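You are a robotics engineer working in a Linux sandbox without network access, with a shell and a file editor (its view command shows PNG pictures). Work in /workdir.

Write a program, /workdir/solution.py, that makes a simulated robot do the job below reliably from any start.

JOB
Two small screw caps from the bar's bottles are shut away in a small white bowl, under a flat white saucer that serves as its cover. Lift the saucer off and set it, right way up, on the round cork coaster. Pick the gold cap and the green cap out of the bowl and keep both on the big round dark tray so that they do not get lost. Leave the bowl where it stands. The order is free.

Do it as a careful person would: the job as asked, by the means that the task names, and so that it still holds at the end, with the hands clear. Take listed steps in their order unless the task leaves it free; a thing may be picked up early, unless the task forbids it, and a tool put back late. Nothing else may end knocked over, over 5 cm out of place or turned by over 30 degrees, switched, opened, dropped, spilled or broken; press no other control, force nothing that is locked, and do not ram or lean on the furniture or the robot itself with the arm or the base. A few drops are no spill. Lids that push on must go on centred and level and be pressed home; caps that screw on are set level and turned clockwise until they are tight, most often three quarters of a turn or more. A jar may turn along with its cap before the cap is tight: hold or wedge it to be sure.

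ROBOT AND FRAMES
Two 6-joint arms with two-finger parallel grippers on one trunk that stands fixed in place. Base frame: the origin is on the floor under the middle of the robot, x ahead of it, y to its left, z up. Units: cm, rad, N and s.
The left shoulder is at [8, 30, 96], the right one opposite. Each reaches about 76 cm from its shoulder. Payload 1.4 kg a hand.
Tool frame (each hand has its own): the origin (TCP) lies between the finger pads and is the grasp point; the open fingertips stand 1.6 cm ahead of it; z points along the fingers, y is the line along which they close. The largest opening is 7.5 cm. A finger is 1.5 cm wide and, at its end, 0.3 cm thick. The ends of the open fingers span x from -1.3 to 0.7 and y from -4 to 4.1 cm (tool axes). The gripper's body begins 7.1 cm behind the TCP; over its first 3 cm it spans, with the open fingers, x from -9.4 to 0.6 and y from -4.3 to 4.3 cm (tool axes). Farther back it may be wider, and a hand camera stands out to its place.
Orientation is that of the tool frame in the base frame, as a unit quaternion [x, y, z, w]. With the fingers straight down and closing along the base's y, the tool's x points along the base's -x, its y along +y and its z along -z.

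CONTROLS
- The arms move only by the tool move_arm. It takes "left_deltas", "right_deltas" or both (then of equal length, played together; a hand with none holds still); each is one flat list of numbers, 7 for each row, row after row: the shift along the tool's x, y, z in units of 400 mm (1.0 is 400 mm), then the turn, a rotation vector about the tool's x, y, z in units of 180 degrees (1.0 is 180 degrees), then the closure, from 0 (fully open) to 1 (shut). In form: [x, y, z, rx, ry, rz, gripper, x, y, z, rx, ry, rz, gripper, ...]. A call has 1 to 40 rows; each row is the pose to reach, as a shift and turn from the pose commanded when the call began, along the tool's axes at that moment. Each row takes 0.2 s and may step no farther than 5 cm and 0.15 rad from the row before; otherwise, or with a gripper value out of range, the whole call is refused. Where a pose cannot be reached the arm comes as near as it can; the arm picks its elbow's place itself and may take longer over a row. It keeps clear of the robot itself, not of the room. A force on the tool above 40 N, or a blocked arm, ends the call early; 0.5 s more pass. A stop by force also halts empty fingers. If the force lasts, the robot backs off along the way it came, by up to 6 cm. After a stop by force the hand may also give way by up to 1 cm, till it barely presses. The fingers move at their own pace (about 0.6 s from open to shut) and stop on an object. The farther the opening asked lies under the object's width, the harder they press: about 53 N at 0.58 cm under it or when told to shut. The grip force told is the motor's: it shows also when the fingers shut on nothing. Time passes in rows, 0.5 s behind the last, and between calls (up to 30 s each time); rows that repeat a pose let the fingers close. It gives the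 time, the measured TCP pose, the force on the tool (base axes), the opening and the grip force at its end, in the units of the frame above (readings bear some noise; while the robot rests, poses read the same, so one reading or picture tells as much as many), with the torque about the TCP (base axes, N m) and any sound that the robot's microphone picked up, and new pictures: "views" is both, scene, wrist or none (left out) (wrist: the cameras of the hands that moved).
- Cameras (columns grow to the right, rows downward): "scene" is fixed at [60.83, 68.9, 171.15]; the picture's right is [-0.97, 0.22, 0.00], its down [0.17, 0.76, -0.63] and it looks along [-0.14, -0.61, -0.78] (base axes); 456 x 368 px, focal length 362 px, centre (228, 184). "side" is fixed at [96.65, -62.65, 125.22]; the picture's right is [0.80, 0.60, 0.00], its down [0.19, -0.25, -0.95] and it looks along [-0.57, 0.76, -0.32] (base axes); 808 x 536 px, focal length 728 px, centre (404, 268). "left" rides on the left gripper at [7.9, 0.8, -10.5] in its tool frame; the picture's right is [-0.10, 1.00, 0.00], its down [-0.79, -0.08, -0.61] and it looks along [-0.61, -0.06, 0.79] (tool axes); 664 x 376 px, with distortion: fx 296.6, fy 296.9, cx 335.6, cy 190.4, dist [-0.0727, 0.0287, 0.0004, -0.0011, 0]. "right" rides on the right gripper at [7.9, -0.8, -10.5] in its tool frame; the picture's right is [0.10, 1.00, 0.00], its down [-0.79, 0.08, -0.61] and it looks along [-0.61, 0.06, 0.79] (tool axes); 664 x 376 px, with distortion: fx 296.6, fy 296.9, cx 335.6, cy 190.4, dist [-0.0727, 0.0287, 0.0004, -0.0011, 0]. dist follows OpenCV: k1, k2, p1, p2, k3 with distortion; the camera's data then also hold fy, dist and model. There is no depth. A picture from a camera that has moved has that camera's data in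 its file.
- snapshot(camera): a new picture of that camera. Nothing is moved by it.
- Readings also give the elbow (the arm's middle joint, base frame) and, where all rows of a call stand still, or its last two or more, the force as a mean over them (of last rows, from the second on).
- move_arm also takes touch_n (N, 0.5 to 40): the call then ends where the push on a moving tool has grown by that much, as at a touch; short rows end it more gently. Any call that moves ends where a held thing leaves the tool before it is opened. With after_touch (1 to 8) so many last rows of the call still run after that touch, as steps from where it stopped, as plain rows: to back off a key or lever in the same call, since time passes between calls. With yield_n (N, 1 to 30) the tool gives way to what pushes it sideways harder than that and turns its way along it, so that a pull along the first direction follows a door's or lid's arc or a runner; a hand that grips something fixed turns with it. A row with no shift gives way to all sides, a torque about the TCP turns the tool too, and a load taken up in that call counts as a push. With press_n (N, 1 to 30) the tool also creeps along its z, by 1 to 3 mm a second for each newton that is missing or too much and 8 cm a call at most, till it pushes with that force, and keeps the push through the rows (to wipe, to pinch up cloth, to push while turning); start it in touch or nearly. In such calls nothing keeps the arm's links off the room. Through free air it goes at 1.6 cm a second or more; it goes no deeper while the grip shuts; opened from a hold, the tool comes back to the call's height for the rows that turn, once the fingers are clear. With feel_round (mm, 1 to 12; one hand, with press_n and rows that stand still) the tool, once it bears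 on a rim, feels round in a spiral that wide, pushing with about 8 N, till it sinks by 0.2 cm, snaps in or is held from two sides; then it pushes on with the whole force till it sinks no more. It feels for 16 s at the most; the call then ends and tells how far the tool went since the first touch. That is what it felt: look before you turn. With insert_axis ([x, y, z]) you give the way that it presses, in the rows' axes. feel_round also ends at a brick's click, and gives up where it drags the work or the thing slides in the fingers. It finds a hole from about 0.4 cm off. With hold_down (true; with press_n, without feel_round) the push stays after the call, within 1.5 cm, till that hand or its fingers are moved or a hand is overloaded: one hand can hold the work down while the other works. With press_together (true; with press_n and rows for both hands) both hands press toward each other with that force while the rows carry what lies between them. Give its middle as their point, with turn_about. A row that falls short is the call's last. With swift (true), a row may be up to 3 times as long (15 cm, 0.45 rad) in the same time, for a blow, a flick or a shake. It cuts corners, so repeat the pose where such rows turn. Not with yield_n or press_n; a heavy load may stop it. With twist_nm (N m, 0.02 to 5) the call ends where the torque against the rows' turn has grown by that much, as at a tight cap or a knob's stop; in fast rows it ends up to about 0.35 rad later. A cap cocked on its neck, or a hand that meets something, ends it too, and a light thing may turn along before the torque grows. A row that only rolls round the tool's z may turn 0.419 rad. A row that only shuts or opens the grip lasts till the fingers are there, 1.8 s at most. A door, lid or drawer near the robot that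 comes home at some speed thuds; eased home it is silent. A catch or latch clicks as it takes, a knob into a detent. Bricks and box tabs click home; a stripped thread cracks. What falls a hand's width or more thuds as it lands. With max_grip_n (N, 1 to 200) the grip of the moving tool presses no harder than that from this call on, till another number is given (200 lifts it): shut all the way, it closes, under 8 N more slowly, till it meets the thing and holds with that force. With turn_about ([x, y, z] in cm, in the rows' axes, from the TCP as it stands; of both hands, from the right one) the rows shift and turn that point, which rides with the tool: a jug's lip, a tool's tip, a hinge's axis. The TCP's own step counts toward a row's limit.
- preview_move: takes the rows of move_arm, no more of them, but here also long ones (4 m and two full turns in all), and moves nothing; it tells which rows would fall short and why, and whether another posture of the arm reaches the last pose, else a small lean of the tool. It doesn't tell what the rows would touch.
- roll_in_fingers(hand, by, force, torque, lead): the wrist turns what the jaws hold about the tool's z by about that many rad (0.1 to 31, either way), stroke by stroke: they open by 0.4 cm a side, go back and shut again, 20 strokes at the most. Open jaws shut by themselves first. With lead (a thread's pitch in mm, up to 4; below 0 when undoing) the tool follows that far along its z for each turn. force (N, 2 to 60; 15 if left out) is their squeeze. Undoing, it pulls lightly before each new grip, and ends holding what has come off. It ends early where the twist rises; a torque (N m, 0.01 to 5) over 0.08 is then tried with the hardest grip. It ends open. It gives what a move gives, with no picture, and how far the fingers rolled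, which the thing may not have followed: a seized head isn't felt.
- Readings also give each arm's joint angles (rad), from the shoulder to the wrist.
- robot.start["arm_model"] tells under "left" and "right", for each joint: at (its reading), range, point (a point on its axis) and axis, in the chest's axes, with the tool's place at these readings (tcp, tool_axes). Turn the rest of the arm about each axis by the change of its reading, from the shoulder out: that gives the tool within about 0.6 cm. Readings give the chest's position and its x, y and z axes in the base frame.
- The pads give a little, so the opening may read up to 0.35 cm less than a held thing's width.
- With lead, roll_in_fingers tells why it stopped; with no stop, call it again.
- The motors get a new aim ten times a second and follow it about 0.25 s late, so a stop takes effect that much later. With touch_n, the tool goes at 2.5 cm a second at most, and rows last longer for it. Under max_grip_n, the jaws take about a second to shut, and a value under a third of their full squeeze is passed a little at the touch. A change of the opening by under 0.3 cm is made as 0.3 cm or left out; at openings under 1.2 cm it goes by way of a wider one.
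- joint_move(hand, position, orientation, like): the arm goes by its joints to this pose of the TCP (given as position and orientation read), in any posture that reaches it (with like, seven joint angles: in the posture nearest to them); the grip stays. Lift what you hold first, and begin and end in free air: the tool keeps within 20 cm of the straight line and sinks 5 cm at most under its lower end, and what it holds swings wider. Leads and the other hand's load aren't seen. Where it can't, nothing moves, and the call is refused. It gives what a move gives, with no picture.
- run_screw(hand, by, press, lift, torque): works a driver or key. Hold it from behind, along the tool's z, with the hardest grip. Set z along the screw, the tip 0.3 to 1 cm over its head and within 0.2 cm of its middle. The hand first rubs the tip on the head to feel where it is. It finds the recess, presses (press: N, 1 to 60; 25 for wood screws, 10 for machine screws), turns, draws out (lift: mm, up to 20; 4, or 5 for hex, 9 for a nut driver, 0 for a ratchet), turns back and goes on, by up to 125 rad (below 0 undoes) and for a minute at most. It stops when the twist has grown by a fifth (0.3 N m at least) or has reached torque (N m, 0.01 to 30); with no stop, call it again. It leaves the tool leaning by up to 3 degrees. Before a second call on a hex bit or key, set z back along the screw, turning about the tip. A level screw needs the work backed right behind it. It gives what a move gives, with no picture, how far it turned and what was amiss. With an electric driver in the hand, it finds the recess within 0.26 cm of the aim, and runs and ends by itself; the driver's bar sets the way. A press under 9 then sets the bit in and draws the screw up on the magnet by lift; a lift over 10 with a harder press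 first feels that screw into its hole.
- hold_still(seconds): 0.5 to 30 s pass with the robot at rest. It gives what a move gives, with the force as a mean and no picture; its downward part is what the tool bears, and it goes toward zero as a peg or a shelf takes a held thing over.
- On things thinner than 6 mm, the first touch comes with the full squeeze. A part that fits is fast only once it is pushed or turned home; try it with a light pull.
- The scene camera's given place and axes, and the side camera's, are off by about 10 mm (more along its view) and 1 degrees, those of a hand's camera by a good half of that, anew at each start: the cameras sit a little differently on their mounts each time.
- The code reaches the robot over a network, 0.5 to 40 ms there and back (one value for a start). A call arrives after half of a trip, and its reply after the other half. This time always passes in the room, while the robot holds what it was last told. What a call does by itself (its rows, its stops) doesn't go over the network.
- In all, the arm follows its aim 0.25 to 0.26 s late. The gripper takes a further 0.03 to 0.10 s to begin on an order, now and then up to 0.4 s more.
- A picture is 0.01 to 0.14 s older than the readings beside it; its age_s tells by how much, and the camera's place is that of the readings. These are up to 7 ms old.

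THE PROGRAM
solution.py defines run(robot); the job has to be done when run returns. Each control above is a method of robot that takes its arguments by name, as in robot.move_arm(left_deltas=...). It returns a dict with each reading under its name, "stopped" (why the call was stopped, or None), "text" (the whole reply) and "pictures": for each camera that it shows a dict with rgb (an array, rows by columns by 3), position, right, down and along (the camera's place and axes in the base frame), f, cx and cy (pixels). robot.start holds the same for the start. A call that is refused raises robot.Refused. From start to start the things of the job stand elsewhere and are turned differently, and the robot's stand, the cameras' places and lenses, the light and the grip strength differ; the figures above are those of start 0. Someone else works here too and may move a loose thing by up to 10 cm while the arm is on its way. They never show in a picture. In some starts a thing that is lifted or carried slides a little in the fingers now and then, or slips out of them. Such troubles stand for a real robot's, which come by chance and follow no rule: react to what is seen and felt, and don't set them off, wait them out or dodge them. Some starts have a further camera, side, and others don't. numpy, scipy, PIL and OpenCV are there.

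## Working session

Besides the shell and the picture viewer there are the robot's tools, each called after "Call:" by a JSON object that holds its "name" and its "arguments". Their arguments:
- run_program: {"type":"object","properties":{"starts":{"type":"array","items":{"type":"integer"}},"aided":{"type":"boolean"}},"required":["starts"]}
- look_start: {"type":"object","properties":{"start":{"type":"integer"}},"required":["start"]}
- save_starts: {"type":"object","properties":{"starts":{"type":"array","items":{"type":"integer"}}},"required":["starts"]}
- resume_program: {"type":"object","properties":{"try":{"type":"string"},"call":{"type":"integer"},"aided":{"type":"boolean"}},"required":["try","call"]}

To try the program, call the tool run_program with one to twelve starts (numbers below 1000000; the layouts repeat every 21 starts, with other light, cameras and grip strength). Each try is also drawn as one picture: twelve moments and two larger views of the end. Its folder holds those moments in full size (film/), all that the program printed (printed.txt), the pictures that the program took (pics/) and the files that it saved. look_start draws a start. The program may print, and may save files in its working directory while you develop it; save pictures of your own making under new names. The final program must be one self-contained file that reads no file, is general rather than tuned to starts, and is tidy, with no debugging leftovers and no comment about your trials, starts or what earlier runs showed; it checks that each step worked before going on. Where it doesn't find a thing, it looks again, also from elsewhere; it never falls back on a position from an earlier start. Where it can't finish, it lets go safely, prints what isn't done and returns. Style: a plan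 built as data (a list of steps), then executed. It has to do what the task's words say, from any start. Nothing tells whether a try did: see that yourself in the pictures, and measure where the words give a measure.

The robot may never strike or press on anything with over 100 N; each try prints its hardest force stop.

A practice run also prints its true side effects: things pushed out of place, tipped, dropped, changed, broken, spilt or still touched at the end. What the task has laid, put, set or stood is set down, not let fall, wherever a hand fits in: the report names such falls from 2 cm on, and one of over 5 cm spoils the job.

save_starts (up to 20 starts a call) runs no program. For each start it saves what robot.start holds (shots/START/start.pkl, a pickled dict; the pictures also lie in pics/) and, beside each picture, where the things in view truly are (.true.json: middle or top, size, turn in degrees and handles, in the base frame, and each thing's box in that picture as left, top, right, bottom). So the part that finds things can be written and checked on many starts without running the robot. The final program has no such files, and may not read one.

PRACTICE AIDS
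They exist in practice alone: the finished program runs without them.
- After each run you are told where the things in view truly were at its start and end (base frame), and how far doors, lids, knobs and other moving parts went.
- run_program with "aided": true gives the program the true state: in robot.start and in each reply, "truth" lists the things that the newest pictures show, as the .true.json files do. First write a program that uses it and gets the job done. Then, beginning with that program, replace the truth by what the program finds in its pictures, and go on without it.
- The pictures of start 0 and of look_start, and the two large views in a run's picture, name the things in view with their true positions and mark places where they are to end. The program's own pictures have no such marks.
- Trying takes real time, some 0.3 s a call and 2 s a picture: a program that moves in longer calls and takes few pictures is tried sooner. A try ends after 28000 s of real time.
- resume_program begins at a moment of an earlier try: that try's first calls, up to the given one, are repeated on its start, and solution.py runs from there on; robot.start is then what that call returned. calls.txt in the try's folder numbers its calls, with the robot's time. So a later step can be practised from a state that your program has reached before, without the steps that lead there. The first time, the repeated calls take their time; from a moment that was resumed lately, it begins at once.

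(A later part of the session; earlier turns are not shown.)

View /workdir/dev/ends017.png

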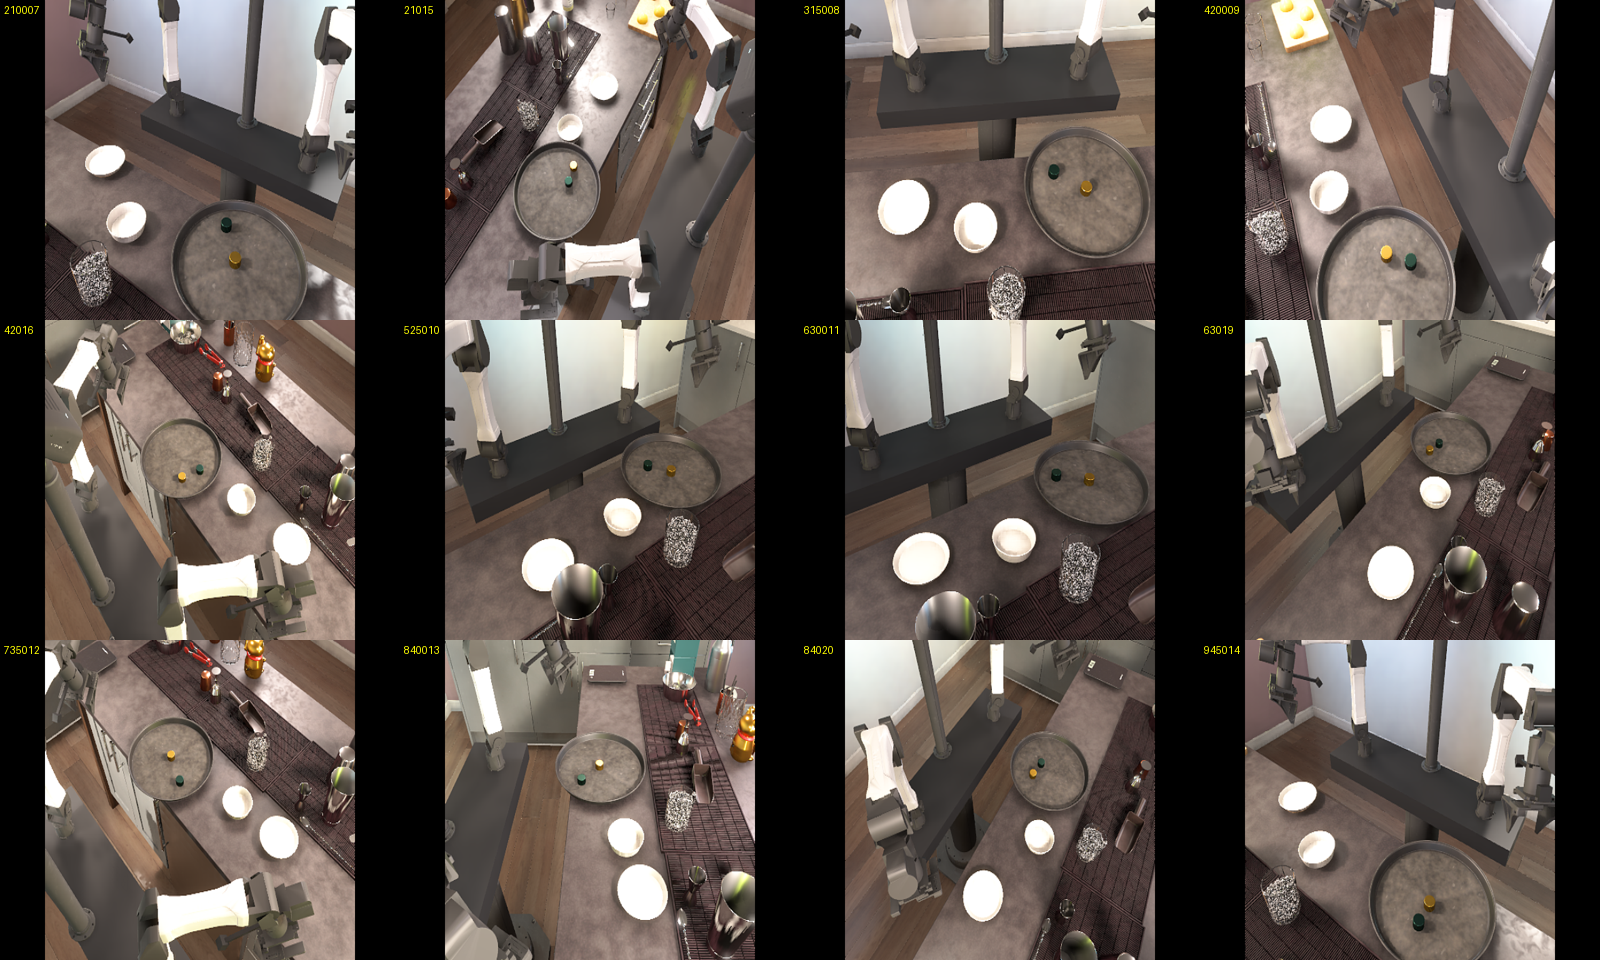

